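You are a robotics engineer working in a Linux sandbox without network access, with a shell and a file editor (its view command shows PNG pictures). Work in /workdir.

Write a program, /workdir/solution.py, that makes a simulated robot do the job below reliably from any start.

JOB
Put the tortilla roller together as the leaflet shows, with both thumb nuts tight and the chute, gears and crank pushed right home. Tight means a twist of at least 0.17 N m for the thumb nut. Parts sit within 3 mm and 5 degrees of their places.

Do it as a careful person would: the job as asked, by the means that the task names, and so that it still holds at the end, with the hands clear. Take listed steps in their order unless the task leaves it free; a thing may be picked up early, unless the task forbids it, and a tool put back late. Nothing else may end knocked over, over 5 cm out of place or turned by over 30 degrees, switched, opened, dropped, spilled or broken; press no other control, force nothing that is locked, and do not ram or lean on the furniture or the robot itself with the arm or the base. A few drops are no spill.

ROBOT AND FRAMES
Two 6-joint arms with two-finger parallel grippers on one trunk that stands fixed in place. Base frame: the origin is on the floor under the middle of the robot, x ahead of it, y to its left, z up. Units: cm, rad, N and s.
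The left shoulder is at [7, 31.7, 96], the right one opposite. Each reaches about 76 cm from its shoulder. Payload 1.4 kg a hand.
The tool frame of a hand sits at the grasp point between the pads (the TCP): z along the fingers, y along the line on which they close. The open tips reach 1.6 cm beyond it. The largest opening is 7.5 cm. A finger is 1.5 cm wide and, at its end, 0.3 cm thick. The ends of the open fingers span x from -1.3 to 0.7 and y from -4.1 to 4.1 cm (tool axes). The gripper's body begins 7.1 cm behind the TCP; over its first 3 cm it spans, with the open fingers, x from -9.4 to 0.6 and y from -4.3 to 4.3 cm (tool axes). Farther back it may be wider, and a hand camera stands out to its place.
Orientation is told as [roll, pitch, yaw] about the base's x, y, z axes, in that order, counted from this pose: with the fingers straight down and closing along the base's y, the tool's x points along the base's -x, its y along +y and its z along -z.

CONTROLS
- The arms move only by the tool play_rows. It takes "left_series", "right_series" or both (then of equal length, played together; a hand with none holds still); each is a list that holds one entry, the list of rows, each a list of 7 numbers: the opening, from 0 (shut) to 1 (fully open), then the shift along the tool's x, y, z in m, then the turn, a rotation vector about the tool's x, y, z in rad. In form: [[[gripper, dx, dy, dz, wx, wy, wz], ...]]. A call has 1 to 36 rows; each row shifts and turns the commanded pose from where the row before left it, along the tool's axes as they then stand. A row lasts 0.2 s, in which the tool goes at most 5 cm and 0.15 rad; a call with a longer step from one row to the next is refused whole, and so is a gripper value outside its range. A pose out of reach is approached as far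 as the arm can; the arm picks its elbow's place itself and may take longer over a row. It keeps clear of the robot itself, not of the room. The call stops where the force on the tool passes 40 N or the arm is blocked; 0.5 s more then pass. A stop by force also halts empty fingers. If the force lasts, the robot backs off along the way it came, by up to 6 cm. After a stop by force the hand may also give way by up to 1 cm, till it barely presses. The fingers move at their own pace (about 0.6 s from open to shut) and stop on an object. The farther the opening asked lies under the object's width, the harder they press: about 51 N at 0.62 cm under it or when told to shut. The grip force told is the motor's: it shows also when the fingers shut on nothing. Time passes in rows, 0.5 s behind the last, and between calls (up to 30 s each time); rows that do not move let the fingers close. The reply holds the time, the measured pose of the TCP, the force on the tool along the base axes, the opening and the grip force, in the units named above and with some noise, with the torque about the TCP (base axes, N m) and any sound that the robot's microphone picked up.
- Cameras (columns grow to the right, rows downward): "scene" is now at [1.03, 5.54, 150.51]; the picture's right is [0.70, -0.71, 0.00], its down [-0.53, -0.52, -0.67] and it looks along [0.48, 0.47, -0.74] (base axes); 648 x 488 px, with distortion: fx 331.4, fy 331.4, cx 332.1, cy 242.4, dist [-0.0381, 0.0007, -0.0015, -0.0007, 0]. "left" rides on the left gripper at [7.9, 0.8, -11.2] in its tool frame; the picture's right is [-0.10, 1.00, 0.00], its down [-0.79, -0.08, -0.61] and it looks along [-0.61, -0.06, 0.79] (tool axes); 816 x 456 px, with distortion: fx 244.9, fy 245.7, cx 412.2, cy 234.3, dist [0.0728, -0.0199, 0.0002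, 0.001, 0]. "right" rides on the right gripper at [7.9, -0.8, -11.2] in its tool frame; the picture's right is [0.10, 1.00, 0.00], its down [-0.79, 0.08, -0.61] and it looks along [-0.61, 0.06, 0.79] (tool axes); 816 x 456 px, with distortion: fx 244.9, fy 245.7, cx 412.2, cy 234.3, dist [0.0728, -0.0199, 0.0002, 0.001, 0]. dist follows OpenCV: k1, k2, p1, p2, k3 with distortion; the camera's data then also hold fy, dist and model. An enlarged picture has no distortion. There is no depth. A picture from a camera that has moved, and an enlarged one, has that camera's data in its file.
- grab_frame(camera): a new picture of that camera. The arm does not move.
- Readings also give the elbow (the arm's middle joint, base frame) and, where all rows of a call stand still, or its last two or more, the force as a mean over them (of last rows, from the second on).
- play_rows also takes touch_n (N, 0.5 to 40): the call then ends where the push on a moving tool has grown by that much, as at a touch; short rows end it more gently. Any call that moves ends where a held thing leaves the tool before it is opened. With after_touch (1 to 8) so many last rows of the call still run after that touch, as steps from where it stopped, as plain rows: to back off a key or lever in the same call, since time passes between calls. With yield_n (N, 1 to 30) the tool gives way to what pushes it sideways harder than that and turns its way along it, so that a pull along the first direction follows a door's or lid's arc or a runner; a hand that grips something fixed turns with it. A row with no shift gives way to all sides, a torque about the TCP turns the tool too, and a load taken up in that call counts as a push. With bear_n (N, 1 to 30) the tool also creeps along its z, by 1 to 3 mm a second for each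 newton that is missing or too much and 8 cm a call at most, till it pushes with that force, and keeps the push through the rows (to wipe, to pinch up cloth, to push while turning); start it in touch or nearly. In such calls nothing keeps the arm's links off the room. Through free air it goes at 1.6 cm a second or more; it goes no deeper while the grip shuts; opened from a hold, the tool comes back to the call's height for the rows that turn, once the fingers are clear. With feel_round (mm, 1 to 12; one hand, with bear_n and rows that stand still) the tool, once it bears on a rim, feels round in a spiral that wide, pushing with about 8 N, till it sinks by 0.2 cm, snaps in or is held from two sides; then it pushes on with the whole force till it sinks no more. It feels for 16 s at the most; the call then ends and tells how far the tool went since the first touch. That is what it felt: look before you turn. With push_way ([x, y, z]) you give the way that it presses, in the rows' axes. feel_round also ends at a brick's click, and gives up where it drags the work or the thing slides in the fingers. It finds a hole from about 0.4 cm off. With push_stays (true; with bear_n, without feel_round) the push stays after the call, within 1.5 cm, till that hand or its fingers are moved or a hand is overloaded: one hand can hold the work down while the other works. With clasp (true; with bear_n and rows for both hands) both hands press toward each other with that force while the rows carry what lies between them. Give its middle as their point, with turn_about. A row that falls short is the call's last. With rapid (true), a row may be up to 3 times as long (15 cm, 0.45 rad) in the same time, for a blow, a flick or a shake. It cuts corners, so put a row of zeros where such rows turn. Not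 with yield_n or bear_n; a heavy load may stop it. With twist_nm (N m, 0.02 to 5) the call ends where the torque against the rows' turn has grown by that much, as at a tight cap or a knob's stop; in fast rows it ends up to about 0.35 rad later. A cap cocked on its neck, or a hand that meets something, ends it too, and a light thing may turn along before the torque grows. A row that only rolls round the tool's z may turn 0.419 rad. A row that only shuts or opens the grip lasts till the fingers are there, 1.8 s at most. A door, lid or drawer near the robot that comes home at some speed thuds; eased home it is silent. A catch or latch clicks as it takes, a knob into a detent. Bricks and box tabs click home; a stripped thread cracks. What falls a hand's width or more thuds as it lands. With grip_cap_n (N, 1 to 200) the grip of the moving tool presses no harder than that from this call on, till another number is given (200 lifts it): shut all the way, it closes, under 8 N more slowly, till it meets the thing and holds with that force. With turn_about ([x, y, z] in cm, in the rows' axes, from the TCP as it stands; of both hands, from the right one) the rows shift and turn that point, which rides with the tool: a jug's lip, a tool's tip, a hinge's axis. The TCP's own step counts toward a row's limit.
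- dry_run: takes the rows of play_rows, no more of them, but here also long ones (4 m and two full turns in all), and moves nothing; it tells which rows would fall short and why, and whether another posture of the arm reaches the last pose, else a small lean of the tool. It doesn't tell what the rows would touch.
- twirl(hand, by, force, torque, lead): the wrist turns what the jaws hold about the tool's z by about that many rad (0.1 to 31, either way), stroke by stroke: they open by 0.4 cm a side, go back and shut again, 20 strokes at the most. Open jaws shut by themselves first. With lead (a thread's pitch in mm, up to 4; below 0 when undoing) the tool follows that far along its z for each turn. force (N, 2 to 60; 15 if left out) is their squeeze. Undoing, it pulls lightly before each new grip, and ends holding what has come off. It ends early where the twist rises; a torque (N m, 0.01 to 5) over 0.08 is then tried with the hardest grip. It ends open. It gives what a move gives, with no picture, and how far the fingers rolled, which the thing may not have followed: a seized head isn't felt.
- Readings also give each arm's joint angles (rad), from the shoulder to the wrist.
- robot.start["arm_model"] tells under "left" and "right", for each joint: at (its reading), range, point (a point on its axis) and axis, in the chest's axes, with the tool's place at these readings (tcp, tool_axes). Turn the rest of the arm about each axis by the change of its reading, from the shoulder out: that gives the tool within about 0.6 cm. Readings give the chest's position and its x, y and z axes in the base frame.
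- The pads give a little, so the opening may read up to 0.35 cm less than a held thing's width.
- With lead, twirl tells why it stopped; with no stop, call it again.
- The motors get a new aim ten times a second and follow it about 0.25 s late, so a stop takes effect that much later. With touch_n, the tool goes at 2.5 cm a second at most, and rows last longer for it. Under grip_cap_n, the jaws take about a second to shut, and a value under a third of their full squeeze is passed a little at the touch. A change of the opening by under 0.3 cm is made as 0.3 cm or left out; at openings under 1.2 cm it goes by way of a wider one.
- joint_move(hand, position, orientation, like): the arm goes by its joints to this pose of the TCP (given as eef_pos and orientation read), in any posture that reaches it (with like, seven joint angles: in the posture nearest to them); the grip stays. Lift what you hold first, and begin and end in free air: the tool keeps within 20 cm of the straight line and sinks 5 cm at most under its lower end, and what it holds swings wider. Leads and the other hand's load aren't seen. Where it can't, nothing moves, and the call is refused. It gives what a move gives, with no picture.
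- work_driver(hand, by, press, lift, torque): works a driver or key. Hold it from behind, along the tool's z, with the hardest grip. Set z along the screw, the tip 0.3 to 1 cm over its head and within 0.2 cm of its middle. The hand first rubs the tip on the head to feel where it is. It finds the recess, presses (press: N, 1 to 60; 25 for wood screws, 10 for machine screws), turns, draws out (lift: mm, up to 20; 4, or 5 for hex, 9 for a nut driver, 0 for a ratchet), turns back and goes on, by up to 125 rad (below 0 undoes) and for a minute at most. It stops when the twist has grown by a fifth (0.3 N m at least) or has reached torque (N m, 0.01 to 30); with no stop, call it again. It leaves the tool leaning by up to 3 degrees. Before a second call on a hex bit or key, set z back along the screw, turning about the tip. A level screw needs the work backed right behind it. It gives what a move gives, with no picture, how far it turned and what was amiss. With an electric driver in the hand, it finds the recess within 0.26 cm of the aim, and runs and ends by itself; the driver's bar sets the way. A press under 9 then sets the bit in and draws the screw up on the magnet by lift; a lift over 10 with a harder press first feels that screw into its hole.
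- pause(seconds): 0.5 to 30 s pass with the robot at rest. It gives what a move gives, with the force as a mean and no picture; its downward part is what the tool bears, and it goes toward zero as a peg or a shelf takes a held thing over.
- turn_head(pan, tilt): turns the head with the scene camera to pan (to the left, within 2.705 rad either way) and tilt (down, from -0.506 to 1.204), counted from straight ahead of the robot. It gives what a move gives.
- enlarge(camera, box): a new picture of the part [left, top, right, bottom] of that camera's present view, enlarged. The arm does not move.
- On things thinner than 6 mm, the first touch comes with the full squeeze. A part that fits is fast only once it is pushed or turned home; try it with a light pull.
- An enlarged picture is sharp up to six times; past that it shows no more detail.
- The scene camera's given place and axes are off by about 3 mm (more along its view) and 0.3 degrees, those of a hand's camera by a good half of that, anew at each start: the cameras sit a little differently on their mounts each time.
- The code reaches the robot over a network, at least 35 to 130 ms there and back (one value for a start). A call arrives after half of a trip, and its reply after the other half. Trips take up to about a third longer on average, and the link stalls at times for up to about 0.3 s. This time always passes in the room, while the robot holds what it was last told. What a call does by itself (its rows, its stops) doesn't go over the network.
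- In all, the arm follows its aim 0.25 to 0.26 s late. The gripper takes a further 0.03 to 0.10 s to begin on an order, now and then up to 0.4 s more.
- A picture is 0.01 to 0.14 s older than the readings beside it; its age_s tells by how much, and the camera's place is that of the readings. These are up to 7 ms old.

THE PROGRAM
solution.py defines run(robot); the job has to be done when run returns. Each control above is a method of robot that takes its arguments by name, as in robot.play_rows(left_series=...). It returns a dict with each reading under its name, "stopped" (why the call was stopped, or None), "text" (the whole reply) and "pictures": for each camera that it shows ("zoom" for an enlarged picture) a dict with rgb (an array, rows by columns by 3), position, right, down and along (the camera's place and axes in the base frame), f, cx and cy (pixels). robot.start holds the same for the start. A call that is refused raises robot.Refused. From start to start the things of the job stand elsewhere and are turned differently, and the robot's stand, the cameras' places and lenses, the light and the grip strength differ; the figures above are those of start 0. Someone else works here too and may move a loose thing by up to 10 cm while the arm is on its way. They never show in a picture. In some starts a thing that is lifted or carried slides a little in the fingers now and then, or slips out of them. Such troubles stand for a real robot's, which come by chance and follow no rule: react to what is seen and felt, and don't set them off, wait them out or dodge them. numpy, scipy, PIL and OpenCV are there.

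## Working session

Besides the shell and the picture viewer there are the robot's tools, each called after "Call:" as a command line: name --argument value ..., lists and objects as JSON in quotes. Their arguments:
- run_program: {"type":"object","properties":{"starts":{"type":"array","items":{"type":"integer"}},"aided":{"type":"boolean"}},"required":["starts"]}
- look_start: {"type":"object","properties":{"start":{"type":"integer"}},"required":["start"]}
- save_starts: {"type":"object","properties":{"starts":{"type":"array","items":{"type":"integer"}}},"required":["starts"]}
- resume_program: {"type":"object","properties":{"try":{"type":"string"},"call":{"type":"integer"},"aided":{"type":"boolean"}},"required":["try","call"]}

Start 0 reads:
time: 0.0
left_eef_pos: [15.78, 54.3, 101.65]
left_orientation: [0.007, 0.005, 0.002]
left_wrist_force: [-0.3, -0.8, 0.4]
left_wrist_torque: [-0.04, 0.0, 0.01]
left_opening: 7.5
left_gripper_force: 0.0
left_joint angles: [-1.038, 0.04, 0.0, 1.641, 1.457, 1.58, -1.035]
left_elbow: [7.59, 32.62, 122.38]
right_eef_pos: [39.76, -30.07, 88.47]
right_orientation: [-0.004, 0.005, 0.004]
right_wrist_force: [-0.5, 0.2, 0.8]
right_wrist_torque: [0.01, -0.01, 0.01]
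right_opening: 7.5
right_gripper_force: 0.0
right_joint angles: [0.0, 0.475, 0.0, 1.62, 1.054, 1.574, -0.002]
right_elbow: [20.11, -30.0, 119.5]
chest position: [0.01, 0.01, 96.01]
chest axes: [[1.0, 0.0, 0.0], [0.0, 1.0, 0.0], [0.0, 0.0, 1.0]]
head pan, tilt: [0.778, 0.834]
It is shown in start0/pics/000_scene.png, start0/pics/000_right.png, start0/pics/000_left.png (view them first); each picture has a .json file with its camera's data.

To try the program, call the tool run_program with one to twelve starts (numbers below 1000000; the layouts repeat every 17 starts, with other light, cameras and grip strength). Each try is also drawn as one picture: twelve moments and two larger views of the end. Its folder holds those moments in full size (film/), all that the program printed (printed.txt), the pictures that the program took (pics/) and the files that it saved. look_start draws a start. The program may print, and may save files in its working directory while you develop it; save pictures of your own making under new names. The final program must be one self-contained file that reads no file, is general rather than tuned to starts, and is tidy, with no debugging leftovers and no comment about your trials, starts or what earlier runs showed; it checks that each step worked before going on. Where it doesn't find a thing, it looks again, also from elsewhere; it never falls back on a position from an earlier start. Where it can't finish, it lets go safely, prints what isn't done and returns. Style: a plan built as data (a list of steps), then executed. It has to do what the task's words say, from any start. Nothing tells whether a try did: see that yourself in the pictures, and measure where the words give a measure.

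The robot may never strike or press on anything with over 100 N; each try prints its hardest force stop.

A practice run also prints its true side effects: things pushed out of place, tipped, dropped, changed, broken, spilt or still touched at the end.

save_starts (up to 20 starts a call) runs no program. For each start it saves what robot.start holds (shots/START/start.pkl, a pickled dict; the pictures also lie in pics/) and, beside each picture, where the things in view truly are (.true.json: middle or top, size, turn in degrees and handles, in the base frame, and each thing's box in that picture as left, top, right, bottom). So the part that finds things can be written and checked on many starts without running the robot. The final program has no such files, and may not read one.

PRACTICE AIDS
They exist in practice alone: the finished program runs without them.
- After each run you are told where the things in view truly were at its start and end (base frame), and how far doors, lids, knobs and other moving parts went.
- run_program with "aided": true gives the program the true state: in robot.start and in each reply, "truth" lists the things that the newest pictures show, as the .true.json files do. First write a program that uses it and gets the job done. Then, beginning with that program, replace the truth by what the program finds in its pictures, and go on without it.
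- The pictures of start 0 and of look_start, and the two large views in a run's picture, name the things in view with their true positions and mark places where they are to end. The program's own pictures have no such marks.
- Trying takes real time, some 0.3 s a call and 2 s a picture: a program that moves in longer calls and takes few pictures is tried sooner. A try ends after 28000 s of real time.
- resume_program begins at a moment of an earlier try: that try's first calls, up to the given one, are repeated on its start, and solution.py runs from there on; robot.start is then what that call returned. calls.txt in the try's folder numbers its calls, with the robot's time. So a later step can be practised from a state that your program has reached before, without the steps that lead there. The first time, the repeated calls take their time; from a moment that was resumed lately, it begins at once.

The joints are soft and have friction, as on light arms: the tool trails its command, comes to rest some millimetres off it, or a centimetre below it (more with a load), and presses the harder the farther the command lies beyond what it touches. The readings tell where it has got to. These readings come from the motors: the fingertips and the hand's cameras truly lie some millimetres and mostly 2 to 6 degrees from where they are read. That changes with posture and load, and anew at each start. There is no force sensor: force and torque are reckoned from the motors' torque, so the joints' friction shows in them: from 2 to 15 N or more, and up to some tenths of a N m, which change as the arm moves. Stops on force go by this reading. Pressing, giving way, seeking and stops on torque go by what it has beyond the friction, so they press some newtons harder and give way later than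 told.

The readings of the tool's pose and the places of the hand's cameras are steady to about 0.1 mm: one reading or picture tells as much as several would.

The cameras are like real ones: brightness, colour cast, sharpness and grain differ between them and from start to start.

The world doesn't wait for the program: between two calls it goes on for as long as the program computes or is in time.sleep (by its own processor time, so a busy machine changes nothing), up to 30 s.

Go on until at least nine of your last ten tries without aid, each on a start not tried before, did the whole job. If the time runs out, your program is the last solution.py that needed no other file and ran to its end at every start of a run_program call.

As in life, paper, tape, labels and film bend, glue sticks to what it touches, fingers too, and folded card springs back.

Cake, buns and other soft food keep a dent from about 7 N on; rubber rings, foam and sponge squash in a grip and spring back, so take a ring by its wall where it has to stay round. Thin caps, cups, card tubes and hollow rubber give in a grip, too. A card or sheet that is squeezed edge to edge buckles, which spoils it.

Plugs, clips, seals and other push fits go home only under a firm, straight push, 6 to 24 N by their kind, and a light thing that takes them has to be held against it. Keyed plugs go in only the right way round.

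```bash
cd /workdir; ls -laR . | head -50; cat start0/pics/*.json; nproc; free -g; python3 -c "import numpy, scipy, cv2; print(numpy.__version__, scipy.__version__, cv2.__version__)"; pip list 2>/dev/null
```

```text
.:
total 16
drwxr-xr-x  4 agent agent 4096 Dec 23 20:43 .
drwxr-xr-x 22 root  root  4096 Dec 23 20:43 ..
drwxr-xr-x  2 agent agent 4096 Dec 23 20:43 pics
drwxr-xr-x  3 agent agent 4096 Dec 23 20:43 start0

./pics:
total 8
drwxr-xr-x 2 agent agent 4096 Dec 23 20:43 .
drwxr-xr-x 4 agent agent 4096 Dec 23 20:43 ..

./start0:
total 12
drwxr-xr-x 3 agent agent 4096 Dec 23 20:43 .
drwxr-xr-x 4 agent agent 4096 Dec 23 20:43 ..
drwxr-xr-x 2 agent agent 4096 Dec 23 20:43 pics

./start0/pics:
total 1360
drwxr-xr-x 2 agent agent   4096 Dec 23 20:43 .
drwxr-xr-x 3 agent agent   4096 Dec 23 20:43 ..
-rw-r--r-- 1 agent agent    266 Jan  1  1970 000_left.json
-rw-r--r-- 1 agent agent 453819 Jan  1  1970 000_left.png
-rw-r--r-- 1 agent agent    273 Jan  1  1970 000_right.json
-rw-r--r-- 1 agent agent 494137 Jan  1  1970 000_right.png
-rw-r--r-- 1 agent agent    271 Jan  1  1970 000_scene.json
-rw-r--r-- 1 agent agent 418140 Jan  1  1970 000_scene.png
{"position": [7.9, 55.0, 112.86], "right": [0.0968, 0.9953, 0.0052], "down": [0.79, -0.08, 0.6079], "along": [0.6054, -0.0547, -0.794], "f": 244.9, "cx": 412.2, "cy": 234.3, "fy": 245.7, "dist": [0.0728, -0.0199, 0.0002, 0.001, 0], "model": "radial", "age_s": 0.039}{"position": [32.0, -30.88, 99.55], "right": [-0.0986, 0.9951, -0.0042], "down": [0.7895, 0.0808, 0.6083], "along": [0.6057, 0.0567, -0.7937], "f": 244.9, "cx": 412.2, "cy": 234.3, "fy": 245.7, "dist": [0.0728, -0.0199, 0.0002, 0.001, 0], "model": "radial", "age_s": 0.044}{"position": [1.03, 5.54, 150.51], "right": [0.7016, -0.7126, 0.0], "down": [-0.5282, -0.52, -0.6713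], "along": [0.4783, 0.471, -0.7412], "f": 331.4, "cx": 332.1, "cy": 242.4, "fy": 331.4, "dist": [-0.0381, 0.0007, -0.0015, -0.0007, 0], "model": "radial", "age_s": 0.046}2
               total        used        free      shared  buff/cache   available
Mem:               3           0           3           0           0           3
Swap:              0           0           0
2.3.5 1.16.1 4.12.0
```

View /workdir/start0/pics/000_scene.png

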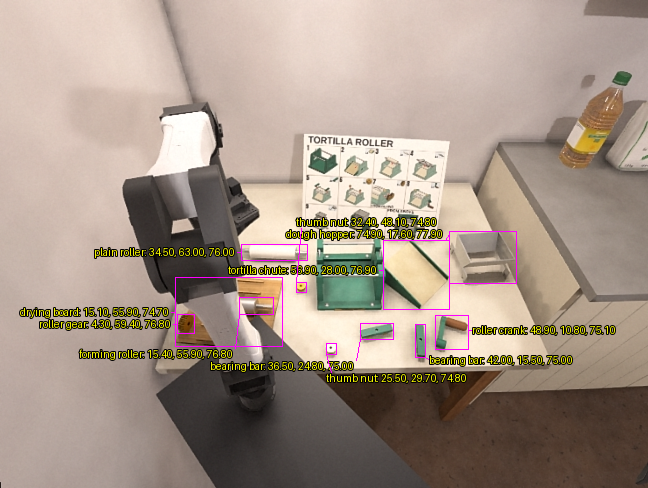

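View /workdir/start0/pics/000_right.png

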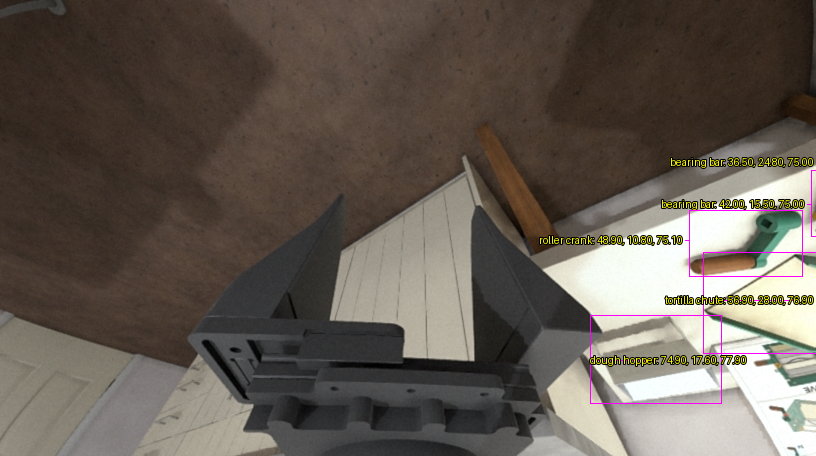

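View /workdir/start0/pics/000_left.png

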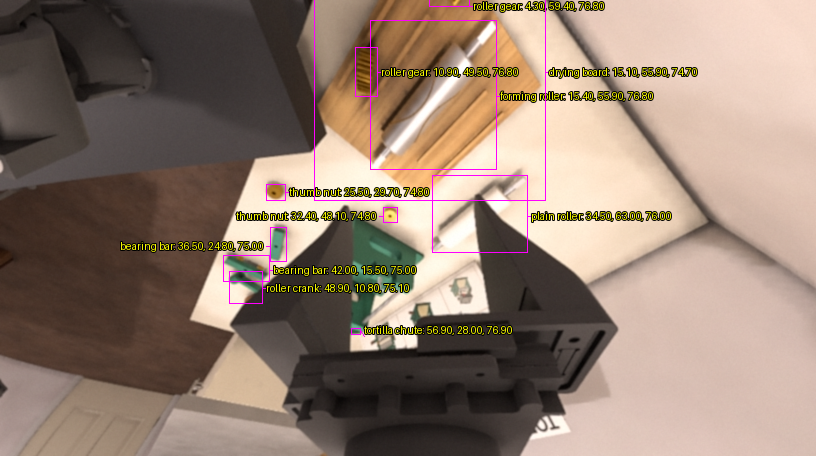

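Call:
save_starts --starts '[0,1,2,3,4,5,6,7,8,9,10,11,12,13,14,15,16]'

```text
shots/0: start.pkl, pics/000_scene.true.json, pics/000_right.true.json, pics/000_left.true.json
shots/1: start.pkl, pics/000_scene.true.json, pics/000_right.true.json, pics/000_left.true.json
shots/2: start.pkl, pics/000_scene.true.json, pics/000_right.true.json, pics/000_left.true.json
shots/3: start.pkl, pics/000_scene.true.json, pics/000_right.true.json, pics/000_left.true.json
shots/4: start.pkl, pics/000_scene.true.json, pics/000_right.true.json, pics/000_left.true.json
shots/5: start.pkl, pics/000_scene.true.json, pics/000_right.true.json, pics/000_left.true.json
shots/6: start.pkl, pics/000_scene.true.json, pics/000_right.true.json, pics/000_left.true.json
shots/7: start.pkl, pics/000_scene.true.json, pics/000_right.true.json, pics/000_left.true.json
shots/8: start.pkl, pics/000_scene.true.json, pics/000_right.true.json, pics/000_left.true.json
shots/9: start.pkl, pics/000_scene.true.json, pics/000_right.true.json, pics/000_left.true.json
shots/10: start.pkl, pics/000_scene.true.json, pics/000_right.true.json, pics/000_left.true.json
shots/11: start.pkl, pics/000_scene.true.json, pics/000_right.true.json, pics/000_left.true.json
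shots/12: start.pkl, pics/000_scene.true.json, pics/000_right.true.json, pics/000_left.true.json
shots/13: start.pkl, pics/000_scene.true.json, pics/000_right.true.json, pics/000_left.true.json
shots/14: start.pkl, pics/000_scene.true.json, pics/000_right.true.json, pics/000_left.true.json
shots/15: start.pkl, pics/000_scene.true.json, pics/000_right.true.json, pics/000_left.true.json
shots/16: start.pkl, pics/000_scene.true.json, pics/000_right.true.json, pics/000_left.true.json
```

Call:
look_start --start 1

```text
time: 0.0
left_eef_pos: [29.45, 15.51, 101.74]
left_orientation: [-0.009, 0.005, -0.003]
left_wrist_force: [-0.1, 0.0, -0.4]
left_wrist_torque: [0.0, 0.03, -0.02]
left_opening: 7.51
left_gripper_force: 0.1
left_joint angles: [0.476, 0.171, 0.0, 1.492, 1.478, 1.56, 0.473]
left_elbow: [11.81, 27.0, 122.02]
right_eef_pos: [26.71, -5.86, 101.72]
right_orientation: [0.004, -0.002, 0.002]
right_wrist_force: [-1.3, -0.5, -0.4]
right_wrist_torque: [-0.01, 0.05, 0.03]
right_opening: 7.51
right_gripper_force: 0.0
right_joint angles: [0.764, 0.305, 0.0, 1.323, 1.51, 1.569, 0.763]
right_elbow: [13.21, -23.12, 121.2]
chest position: [-0.01, 0.01, 95.99]
chest axes: [[1.0, 0.0, 0.0], [0.0, 1.0, 0.0], [0.0, 0.0, 1.0]]
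head pan, tilt: [0.077, 1.007]
pictures: runs/002_start1/pics/000_scene.png, runs/002_start1/pics/000_right.png, runs/002_start1/pics/000_left.png
```

```bash
cd /workdir; ls -R shots/0; cat shots/0/pics/000_scene.true.json; python3 -c "
import pickle
d=pickle.load(open('shots/0/start.pkl','rb'))
for k,v in d.items():
    if k=='pictures':
        for c,p in v.items(): print(c,{a:(b if a!='rgb' else b.shape) for a,b in p.items()})
    else: print(k,repr(v))
"
```

```text
shots/0:
pics
start.pkl

shots/0/pics:
000_left.json
000_left.png
000_left.true.json
000_right.json
000_right.png
000_right.true.json
000_scene.json
000_scene.png
000_scene.true.json
{"time_s": 0.0, "things": [{"name": "tortilla chute", "centre": [56.9, 28.0, 76.9], "size": [13.4, 14.5, 5.8], "yaw": -2.0, "tilt": 0, "foot_top_z": [74.0, 79.8], "box": [383, 240, 449, 309]}, {"name": "plain roller", "centre": [34.5, 63.0, 76.0], "size": [20.6, 4.0, 4.0], "yaw": -49.0, "tilt": 0, "foot_top_z": [74.0, 78.0], "box": [241, 244, 307, 260]}, {"name": "forming roller", "centre": [15.4, 55.9, 76.8], "size": [21.6, 4.0, 4.0], "yaw": -50.0, "tilt": 6, "foot_top_z": [74.6, 79.0], "box": [239, 297, 273, 314]}, {"name": "bearing bar", "centre": [42.0, 15.5, 75.0], "size": [1.8, 8.0, 2.0], "yaw": 128.0, "tilt": 0, "foot_top_z": [74.0, 76.0], "box": [415, 324, 425, 357]}, {"name": "bearing bar", "centre": [36.5, 24.8, 75.0], "size": [1.8, 8.0, 2.0], "yaw": -122.0, "tilt": 0, "foot_top_z": [74.0, 76.0], "box": [360, 323, 393, 339]}, {"name": "roller gear", "centre": [4.3, 59.4, 76.8], "size": [1.6, 4.0, 4.0], "yaw": -58.0, "tilt": 0, "foot_top_z": [74.8, 78.8], "box": [177, 314, 194, 333]}, {"name": "roller gear", "centre": [10.9, 49.5, 76.8], "size": [1.6, 4.0, 4.0], "yaw": -111.0, "tilt": 0, "foot_top_z": [74.8, 78.8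]}, {"name": "roller crank", "centre": [48.9, 10.8, 75.1], "size": [6.6, 2.2, 8.8], "yaw": -66.0, "tilt": 90, "foot_top_z": [74.0, 76.2], "box": [435, 315, 468, 349]}, {"name": "dough hopper", "centre": [74.9, 17.6, 77.9], "size": [12.8, 12.8, 7.8], "yaw": -40.0, "tilt": 0, "foot_top_z": [74.0, 81.8], "box": [449, 231, 516, 283]}, {"name": "thumb nut", "centre": [32.4, 48.1, 74.8], "size": [2.3, 2.3, 1.6], "yaw": 31.0, "tilt": 0, "foot_top_z": [74.0, 75.6], "box": [296, 282, 306, 292]}, {"name": "thumb nut", "centre": [25.5, 29.7, 74.8], "size": [2.3, 2.3, 1.6], "yaw": -120.0, "tilt": 0, "foot_top_z": [74.0, 75.6], "box": [326, 343, 336, 354]}, {"name": "drying board", "centre": [15.1, 55.9, 74.7], "size": [23.0, 20.4, 1.4], "yaw": -50.0, "tilt": 0, "foot_top_z": [74.0, 75.4], "box": [175, 277, 282, 346]}]}stopped None
text 'time: 0.0\nleft_eef_pos: [15.78, 54.3, 101.65]\nleft_orientation: [0.007, 0.005, 0.002]\nleft_wrist_force: [-0.3, -0.8, 0.4]\nleft_wrist_torque: [-0.04, 0.0, 0.01]\nleft_opening: 7.5\nleft_gripper_force: 0.0\nleft_joint angles: [-1.038, 0.04, 0.0, 1.641, 1.457, 1.58, -1.035]\nleft_elbow: [7.59, 32.62, 122.38]\nright_eef_pos: [39.76, -30.07, 88.47]\nright_orientation: [-0.004, 0.005, 0.004]\nright_wrist_force: [-0.5, 0.2, 0.8]\nright_wrist_torque: [0.01, -0.01, 0.01]\nright_opening: 7.5\nright_gripper_force: 0.0\nright_joint angles: [0.0, 0.475, 0.0, 1.62, 1.054, 1.574, -0.002]\nright_elbow: [20.11, -30.0, 119.5]\nchest position: [0.01, 0.01, 96.01]\nchest axes: [[1.0, 0.0, 0.0], [0.0, 1.0, 0.0], [0.0, 0.0, 1.0]]\nhead pan, tilt: [0.778, 0.834]'
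time 0.0
left_eef_pos [15.78, 54.3, 101.65]
left_orientation [0.007, 0.005, 0.002]
left_wrist_force [-0.3, -0.8, 0.4]
left_wrist_torque [-0.04, 0.0, 0.01]
left_opening 7.5
left_gripper_force 0.0
left_joint angles [-1.038, 0.04, 0.0, 1.641, 1.457, 1.58, -1.035]
left_elbow [7.59, 32.62, 122.38]
right_eef_pos [39.76, -30.07, 88.47]
right_orientation [-0.004, 0.005, 0.004]
right_wrist_force [-0.5, 0.2, 0.8]
right_wrist_torque [0.01, -0.01, 0.01]
right_opening 7.5
right_gripper_force 0.0
right_joint angles [0.0, 0.475, 0.0, 1.62, 1.054, 1.574, -0.002]
right_elbow [20.11, -30.0, 119.5]
chest position [0.01, 0.01, 96.01]
chest axes [[1.0, 0.0, 0.0], [0.0, 1.0, 0.0], [0.0, 0.0, 1.0]]
head pan, tilt [0.778, 0.834]
scene {'position': array([  1.03,   5.54, 150.51]), 'right': array([ 0.7016, -0.7126,  0.    ]), 'down': array([-0.5282, -0.52  , -0.6713]), 'along': array([ 0.4783,  0.471 , -0.7412]), 'f': 331.4, 'cx': 332.1, 'cy': 242.4, 'fy': 331.4, 'dist': array([-0.0381,  0.0007, -0.0015, -0.0007,  0.    ]), 'model': 'radial', 'age_s': 0.046, 'rgb': (488, 648, 3)}
right {'position': array([ 32.  , -30.88,  99.55]), 'right': array([-0.0986,  0.9951, -0.0042]), 'down': array([0.7895, 0.0808, 0.6083]), 'along': array([ 0.6057,  0.0567, -0.7937]), 'f': 244.9, 'cx': 412.2, 'cy': 234.3, 'fy': 245.7, 'dist': array([ 0.0728, -0.0199,  0.0002,  0.001 ,  0.    ]), 'model': 'radial', 'age_s': 0.044, 'rgb': (456, 816, 3)}
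left {'position': array([  7.9 ,  55.  , 112.86]), 'right': array([0.0968, 0.9953, 0.0052]), 'down': array([ 0.79  , -0.08  ,  0.6079]), 'along': array([ 0.6054, -0.0547, -0.794 ]), 'f': 244.9, 'cx': 412.2, 'cy': 234.3, 'fy': 245.7, 'dist': array([ 0.0728, -0.0199,  0.0002,  0.001 ,  0.    ]), 'model': 'radial', 'age_s': 0.039, 'rgb': (456, 816, 3)}
arm_model {'left': {'at': [-1.03795, 0.03979, 0.0, 1.64131, 1.45752, 1.57865, -1.03585], 'range': [[-2.58309, 3.01942], [-1.53589, 2.05949], [0.0, 0.0], [0.03491, 3.05433], [-1.53589, 1.53589], [0.03491, 3.10669], [-2.05949, 2.05949]], 'point': [[6.0, 30.0, -4.09], [7.02, 31.72, 0.0], [7.02, 31.72, 0.0], [7.55, 32.63, 26.38], [20.26, 54.17, 29.64], [22.27, 57.6, 22.25], [20.25, 54.22, 18.71]], 'axis': [[0.0, 0.0, -1.0], [-0.8614, 0.5079, 0.0], [0.0, 0.0, 0.0], [-0.8614, 0.5079, 0.0], [-0.8614, 0.5079, 0.0], [0.5079, 0.8614, 0.0029], [0.0053, -0.0065, 1.0]], 'slides': [False, False, False, False, False, False, False], 'tcp': [15.78, 54.29, 5.64], 'tool_axes': [[-1.0, -0.0023, 0.0053], [-0.0022, 1.0, 0.0066], [-0.0053, 0.0065, -1.0]]}, 'right': {'at': [0.00017, 0.47421, 0.0, 1.61879, 1.05383, 1.57446, -0.00244], 'range': [[-2.58309, 3.01942], [-1.53589, 2.05949], [0.0, 0.0], [0.03491, 3.05433], [-1.53589, 1.53589], [0.03491, 3.10669], [-2.05949, 2.05949]], 'point': [[6.0, -30.0, -4.09], [8.0, -30.0, 0.0], [8.0, -30.0, 0.0], [20.06, -30.0, 23.49], [44.28, -29.99, 16.46], [48.19, -29.99, 9.04], [44.22, -30.01, 5.53]], 'axis': [[0.0, 0.0, 1.0], [-0.0002, 1.0, 0.0], [0.0, 0.0, 0.0], [-0.0002, 1.0, 0.0], [-0.0002, 1.0, 0.0], [-1.0, -0.0002, 0.0053], [-0.0053, -0.0036, -1.0]], 'slides': [False, False, False, False, False, False, False], 'tcp': [39.76, -30.07, -7.54], 'tool_axes': [[-1.0, -0.0027, 0.0053], [-0.0027, 1.0, -0.0036], [-0.0053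, -0.0036, -1.0]]}}
```

View /workdir/runs/002_start1/pics/000_scene.png

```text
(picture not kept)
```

```bash
cd /workdir; cat > montage.py <<'E'
import pickle,cv2,numpy as np
ims=[]
for i in range(17):
    d=pickle.load(open(f'shots/{i}/start.pkl','rb'))
    im=d['pictures']['scene']['rgb'][:,:,::-1].copy()
    cv2.putText(im,str(i),(10,30),0,1,(0,0,255),2)
    ims.append(im)
    print(i,d['left_eef_pos'],d['right_eef_pos'],d['head pan, tilt'],d['pictures']['scene']['position'], im.shape, d['pictures']['scene']['f'], d['pictures']['left']['f'],d['pictures']['left']['rgb'].shape)
ims.append(ims[0]*0)
for k in range(3):
    s=[cv2.resize(x,(648,488)) for x in ims[6*k:6*k+6]]
    cv2.imwrite(f'pics/m{k}.png',np.vstack([np.hstack(s[:3]),np.hstack(s[3:])]))
E
python3 montage.py
cat > solution.py <<'E'
import numpy as np, pickle
def run(robot):
    P=[]
    for box in [(298,128,455,246),(300,140,380,200),(370,140,450,200),(300,175,380,235),(370,175,450,235),(300,230,400,315),(375,230,465,315),(440,225,525,290),(315,305,400,365),(400,305,480,365),(235,230,320,300)]:
        r=robot.enlarge(camera='scene',box=list(box))
        print(r['text'])
        print({k:(v if k!='rgb' else v.shape) for k,v in r['pictures']['zoom'].items()})
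    for box in [(340,10,520,180),(420,160,540,260),(340,30,400,110)]:
        r=robot.enlarge(camera='left',box=list(box))
        print({k:(v if k!='rgb' else v.shape) for k,v in r['pictures']['zoom'].items()})
E
```

```text
0 [15.78, 54.3, 101.65] [39.76, -30.07, 88.47] [0.778, 0.834] [  1.03   5.54 150.51] (488, 648, 3) 331.4 244.9 (456, 816, 3)
1 [29.45, 15.51, 101.74] [26.71, -5.86, 101.72] [0.077, 1.007] [  2.3    0.53 149.23] (488, 648, 3) 306.3 244.9 (456, 816, 3)
2 [25.49, 9.77, 101.71] [25.28, -10.51, 101.71] [0.244, 1.042] [  1.9    1.62 148.99] (488, 648, 3) 278.7 244.9 (456, 816, 3)
3 [25.06, 10.76, 101.74] [30.07, -14.65, 101.71] [-0.002, 0.99] [ 2.4200e+00 -1.0000e-02  1.4934e+02] (488, 648, 3) 362.9 244.9 (456, 816, 3)
4 [29.08, 16.55, 101.71] [26.07, -7.97, 101.7] [0.073, 1.0] [  2.35   0.51 149.28] (488, 648, 3) 338.6 244.9 (456, 816, 3)
5 [27.82, 18.46, 101.7] [26.63, -6.02, 101.72] [0.031, 1.016] [  2.26   0.22 149.17] (488, 648, 3) 349.0 244.9 (456, 816, 3)
6 [29.87, 15.04, 101.73] [26.16, -8.03, 101.73] [-0.138, 1.011] [  2.23  -0.94 149.2 ] (488, 648, 3) 331.5 244.9 (456, 816, 3)
7 [30.59, 13.34, 101.71] [29.4, -15.92, 101.7] [-0.026, 1.016] [  2.27  -0.18 149.18] (488, 648, 3) 319.2 244.9 (456, 816, 3)
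8 [29.04, 16.66, 101.72] [25.43, -10.16, 101.68] [0.084, 1.026] [  2.17   0.56 149.1 ] (488, 648, 3) 304.9 244.9 (456, 816, 3)
9 [29.47, 15.99, 101.7] [30.48, -13.58, 101.72] [0.073, 1.014] [  2.3    0.51 149.11] (488, 648, 3) 300.9 244.9 (456, 816, 3)
10 [30.31, 14.23, 101.7] [27.72, -43.71, 101.74] [0.227, 1.009] [  2.14   1.56 149.22] (488, 648, 3) 284.3 244.9 (456, 816, 3)
11 [29.3, 16.18, 101.69] [28.23, -42.6, 101.41] [0.019, 0.925] [2.8100e+00 1.4000e-01 1.4982e+02] (488, 648, 3) 295.0 244.9 (456, 816, 3)
12 [21.53, 50.9, 101.69] [29.51, -40.76, 101.64] [0.103, 0.918] [  2.8    0.77 149.86] (488, 648, 3) 293.8 244.9 (456, 816, 3)
13 [25.89, 8.86, 101.71] [29.47, -15.91, 101.75] [-0.075, 0.983] [  2.46  -0.53 149.4 ] (488, 648, 3) 332.2 244.9 (456, 816, 3)
14 [28.48, 17.37, 101.7] [26.43, -7.31, 101.72] [0.094, 1.016] [  2.24   0.65 149.17] (488, 648, 3) 303.1 244.9 (456, 816, 3)
15 [27.79, 18.6, 101.7] [28.24, -43.14, 101.65] [0.017, 1.019] [2.2500e+00 1.3000e-01 1.4914e+02] (488, 648, 3) 283.8 244.9 (456, 816, 3)
16 [26.33, 45.41, 101.43] [29.27, -16.28, 101.71] [0.051, 1.014] [  2.26   0.34 149.18] (488, 648, 3) 326.6 244.9 (456, 816, 3)
```

Call:
run_program --starts '[0]' --aided true

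```text
start 0: the program ran to its end; ended at 1 s after 14 calls; force stops 0; side effects: none; picture: runs/003_start0/film.png
truly, at the start (base frame, cm): tortilla chute middle [56.9, 28.0, 76.9], turned -2.0 degrees; plain roller middle [34.5, 63.0, 76.0], turned -49.0 degrees; forming roller middle [15.4, 55.9, 76.8], turned -50.0 degrees; bearing bar middle [42.0, 15.5, 75.0], turned 128.0 degrees; bearing bar middle [36.5, 24.8, 75.0], turned -122.0 degrees; roller gear middle [4.3, 59.4, 76.8], turned -58.0 degrees; roller gear middle [10.9, 49.5, 76.8], turned -111.0 degrees; roller crank middle [48.9, 10.8, 75.1], turned -66.0 degrees; dough hopper middle [74.9, 17.6, 77.9], turned -40.0 degrees; thumb nut middle [32.4, 48.1, 74.8], turned 31.0 degrees; thumb nut middle [25.5, 29.7, 74.8], turned -120.0 degrees; drying board middle [15.1, 55.9, 74.7], turned -50.0 degrees
truly, at the end (base frame, cm): tortilla chute middle [56.9, 28.0, 76.9], turned -2.0 degrees; plain roller middle [34.5, 63.0, 76.0], turned -49.0 degrees; forming roller middle [15.4, 55.9, 76.8], turned -50.0 degrees; bearing bar middle [42.0, 15.5, 75.0], turned 128.0 degrees; bearing bar middle [36.5, 24.8, 75.0], turned -122.0 degrees; roller gear middle [4.3, 59.4, 76.8], turned -58.0 degrees; roller gear middle [10.9, 49.5, 76.8], turned -111.0 degrees; roller crank middle [48.9, 10.8, 75.1], turned -66.0 degrees; dough hopper middle [74.9, 17.6, 77.9], turned -40.0 degrees; thumb nut middle [32.4, 48.1, 74.8], turned 31.0 degrees; thumb nut middle [25.5, 29.7, 74.8], turned -120.0 degrees; drying board middle [15.1, 55.9, 74.7], turned -50.0 degrees
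, 150.51]), 'right': array([ 0.7016, -0.7126,  0.    ]), 'down': array([-0.5282, -0.52  , -0.6713]), 'along': array([ 0.4783,  0.471 , -0.7412]), 'f': 1892.5, 'cx': 220.8, 'cy': 70.6, 'age_s': 0.021, 'rgb': (488, 648, 3)}
5.68 times; it has an f, cx and cy of its own
{'position': array([  1.03,   5.54, 150.51]), 'right': array([ 0.7016, -0.7126,  0.    ]), 'down': array([-0.5282, -0.52  , -0.6713]), 'along': array([ 0.4783,  0.471 , -0.7412]), 'f': 1882.8, 'cx': -179.4, 'cy': 70.2, 'age_s': 0.025, 'rgb': (488, 648, 3)}
7.39 times; it has an f, cx and cy of its own
{'position': array([  1.03,   5.54, 150.51]), 'right': array([ 0.7016, -0.7126,  0.    ]), 'down': array([-0.5282, -0.52  , -0.6713]), 'along': array([ 0.4783,  0.471 , -0.7412]), 'f': 2449.4, 'cx': -801.0, 'cy': 129.1, 'age_s': 0.029, 'rgb': (488, 648, 3)}
7.56 times; it has an f, cx and cy of its own
{'position': array([  1.03,   5.54, 150.51]), 'right': array([ 0.7016, -0.7126,  0.    ]), 'down': array([-0.5282, -0.52  , -0.6713]), 'along': array([ 0.4783,  0.471 , -0.7412]), 'f': 2504.7, 'cx': 130.1, 'cy': -461.1, 'age_s': 0.032, 'rgb': (488, 648, 3)}
7.90 times; it has an f, cx and cy of its own
{'position': array([  1.03,   5.54, 150.51]), 'right': array([ 0.7016, -0.7126,  0.    ]), 'down': array([-0.5282, -0.52  , -0.6713]), 'along': array([ 0.4783,  0.471 , -0.7412]), 'f': 2616.6, 'cx': -538.2, 'cy': -496.7, 'age_s': 0.046, 'rgb': (488, 648, 3)}
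6.94 times; it has an f, cx and cy of its own
{'position': array([  1.03,   5.54, 150.51]), 'right': array([ 0.7016, -0.7126,  0.    ]), 'down': array([-0.5282, -0.52  , -0.6713]), 'along': array([ 0.4783,  0.471 , -0.7412]), 'f': 2299.4, 'cx': 704.2, 'cy': 85.9, 'age_s': 0.05, 'rgb': (488, 648, 3)}
{'position': array([  7.9 ,  55.  , 112.87]), 'right': array([0.0967, 0.9953, 0.0053]), 'down': array([ 0.7902, -0.08  ,  0.6077]), 'along': array([ 0.6052, -0.0545, -0.7941]), 'f': 688.7, 'cx': 359.6, 'cy': 602.3, 'age_s': 0.046, 'rgb': (453, 816, 3)}
{'position': array([  7.9 ,  55.  , 112.87]), 'right': array([0.0967, 0.9953, 0.0053]), 'down': array([ 0.7902, -0.08  ,  0.6077]), 'along': array([ 0.6052, -0.0546, -0.7941]), 'f': 1118.3, 'cx': 104.1, 'cy': 335.9, 'age_s': 0.027, 'rgb': (453, 816, 3)}
{'position': array([  7.9 ,  55.  , 112.87]), 'right': array([0.0967, 0.9953, 0.0053]), 'down': array([ 0.7902, -0.08  ,  0.6077]), 'along': array([ 0.6052, -0.0546, -0.7941]), 'f': 1481.4, 'cx': 657.8, 'cy': 1186.8, 'age_s': 0.03, 'rgb': (453, 816, 3)}
```

```bash
cd /workdir; ls runs/003_start0 runs/003_start0/*; cat runs/003_start0/calls.txt | head -30
```

```text
runs/003_start0/calls.txt
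runs/003_start0/film.png
runs/003_start0/printed.txt
runs/003_start0/solution.py

runs/003_start0:
calls.txt
film
film.png
pics
printed.txt
solution.py

runs/003_start0/film:
00_0s.png
01_0s.png
02_0s.png
03_0s.png
04_0s.png
05_0s.png
06_1s.png
07_1s.png
08_1s.png
09_1s.png
10_1s.png
11_1s.png

runs/003_start0/pics:
000_left.json
000_left.png
000_right.json
000_right.png
000_scene.json
000_scene.png
001_zoom.json
001_zoom.png
002_zoom.json
002_zoom.png
003_zoom.json
003_zoom.png
004_zoom.json
004_zoom.png
005_zoom.json
005_zoom.png
006_zoom.json
006_zoom.png
007_zoom.json
007_zoom.png
008_zoom.json
008_zoom.png
009_zoom.json
009_zoom.png
010_zoom.json
010_zoom.png
011_zoom.json
011_zoom.png
012_zoom.json
012_zoom.png
013_zoom.json
013_zoom.png
014_zoom.json
014_zoom.png
1 0.1 s enlarge
2 0.1 s enlarge
3 0.2 s enlarge
4 0.3 s enlarge
5 0.4 s enlarge
6 0.4 s enlarge
7 0.5 s enlarge
8 0.6 s enlarge
9 0.7 s enlarge
10 0.7 s enlarge
11 0.8 s enlarge
12 0.9 s enlarge
13 0.9 s enlarge
14 1.0 s enlarge
```

View /workdir/runs/003_start0/film.png

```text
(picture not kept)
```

View /workdir/pics/m0.png

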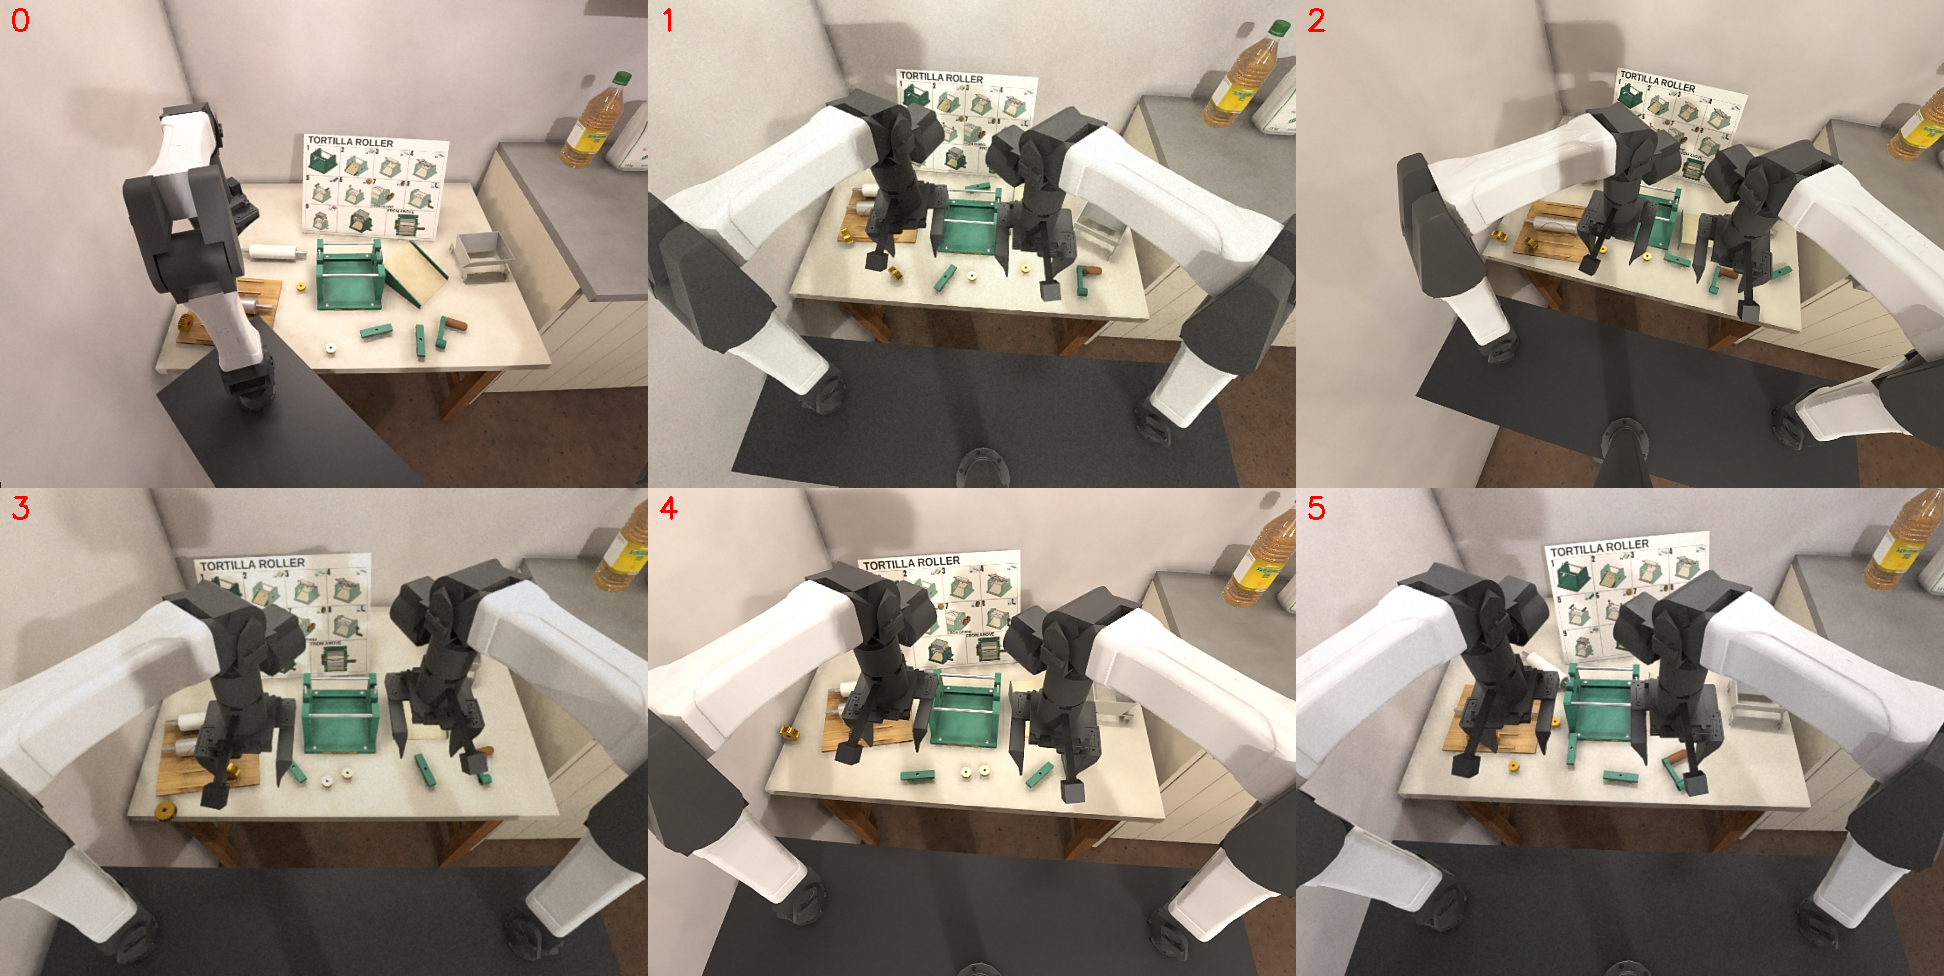

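```bash
cd /workdir; cat > tile.py <<'E'
import sys,cv2,numpy as np
def tile(files,out,cols=2,w=None):
    ims=[cv2.imread(f) if isinstance(f,str) else f for f in files]
    if w: ims=[cv2.resize(i,(w,int(i.shape[0]*w/i.shape[1])),interpolation=cv2.INTER_AREA if w<i.shape[1] else cv2.INTER_CUBIC) for i in ims]
    H=max(i.shape[0] for i in ims);W=max(i.shape[1] for i in ims)
    rows=-(-len(ims)//cols)
    o=np.zeros((rows*H,cols*W,3),np.uint8)
    for k,i in enumerate(ims):
        r,c=divmod(k,cols);o[r*H:r*H+i.shape[0],c*W:c*W+i.shape[1]]=i
    cv2.imwrite(out,o)
if __name__=='__main__':
    tile(sys.argv[4:],sys.argv[1],int(sys.argv[2]),int(sys.argv[3]) or None)
E
P=runs/003_start0/pics; python3 tile.py pics/a.png 2 972 $P/00{2,3,4,5}_zoom.png;  python3 tile.py pics/b.png 3 0 $P/00{6,7,8,9}_zoom.png $P/01{0,1}_zoom.png; python3 tile.py pics/c.png 2 0 $P/01{2,3,4}_zoom.png; python3 tile.py pics/d.png 1 1400 $P/001_zoom.png
```

```text
(no output)
```

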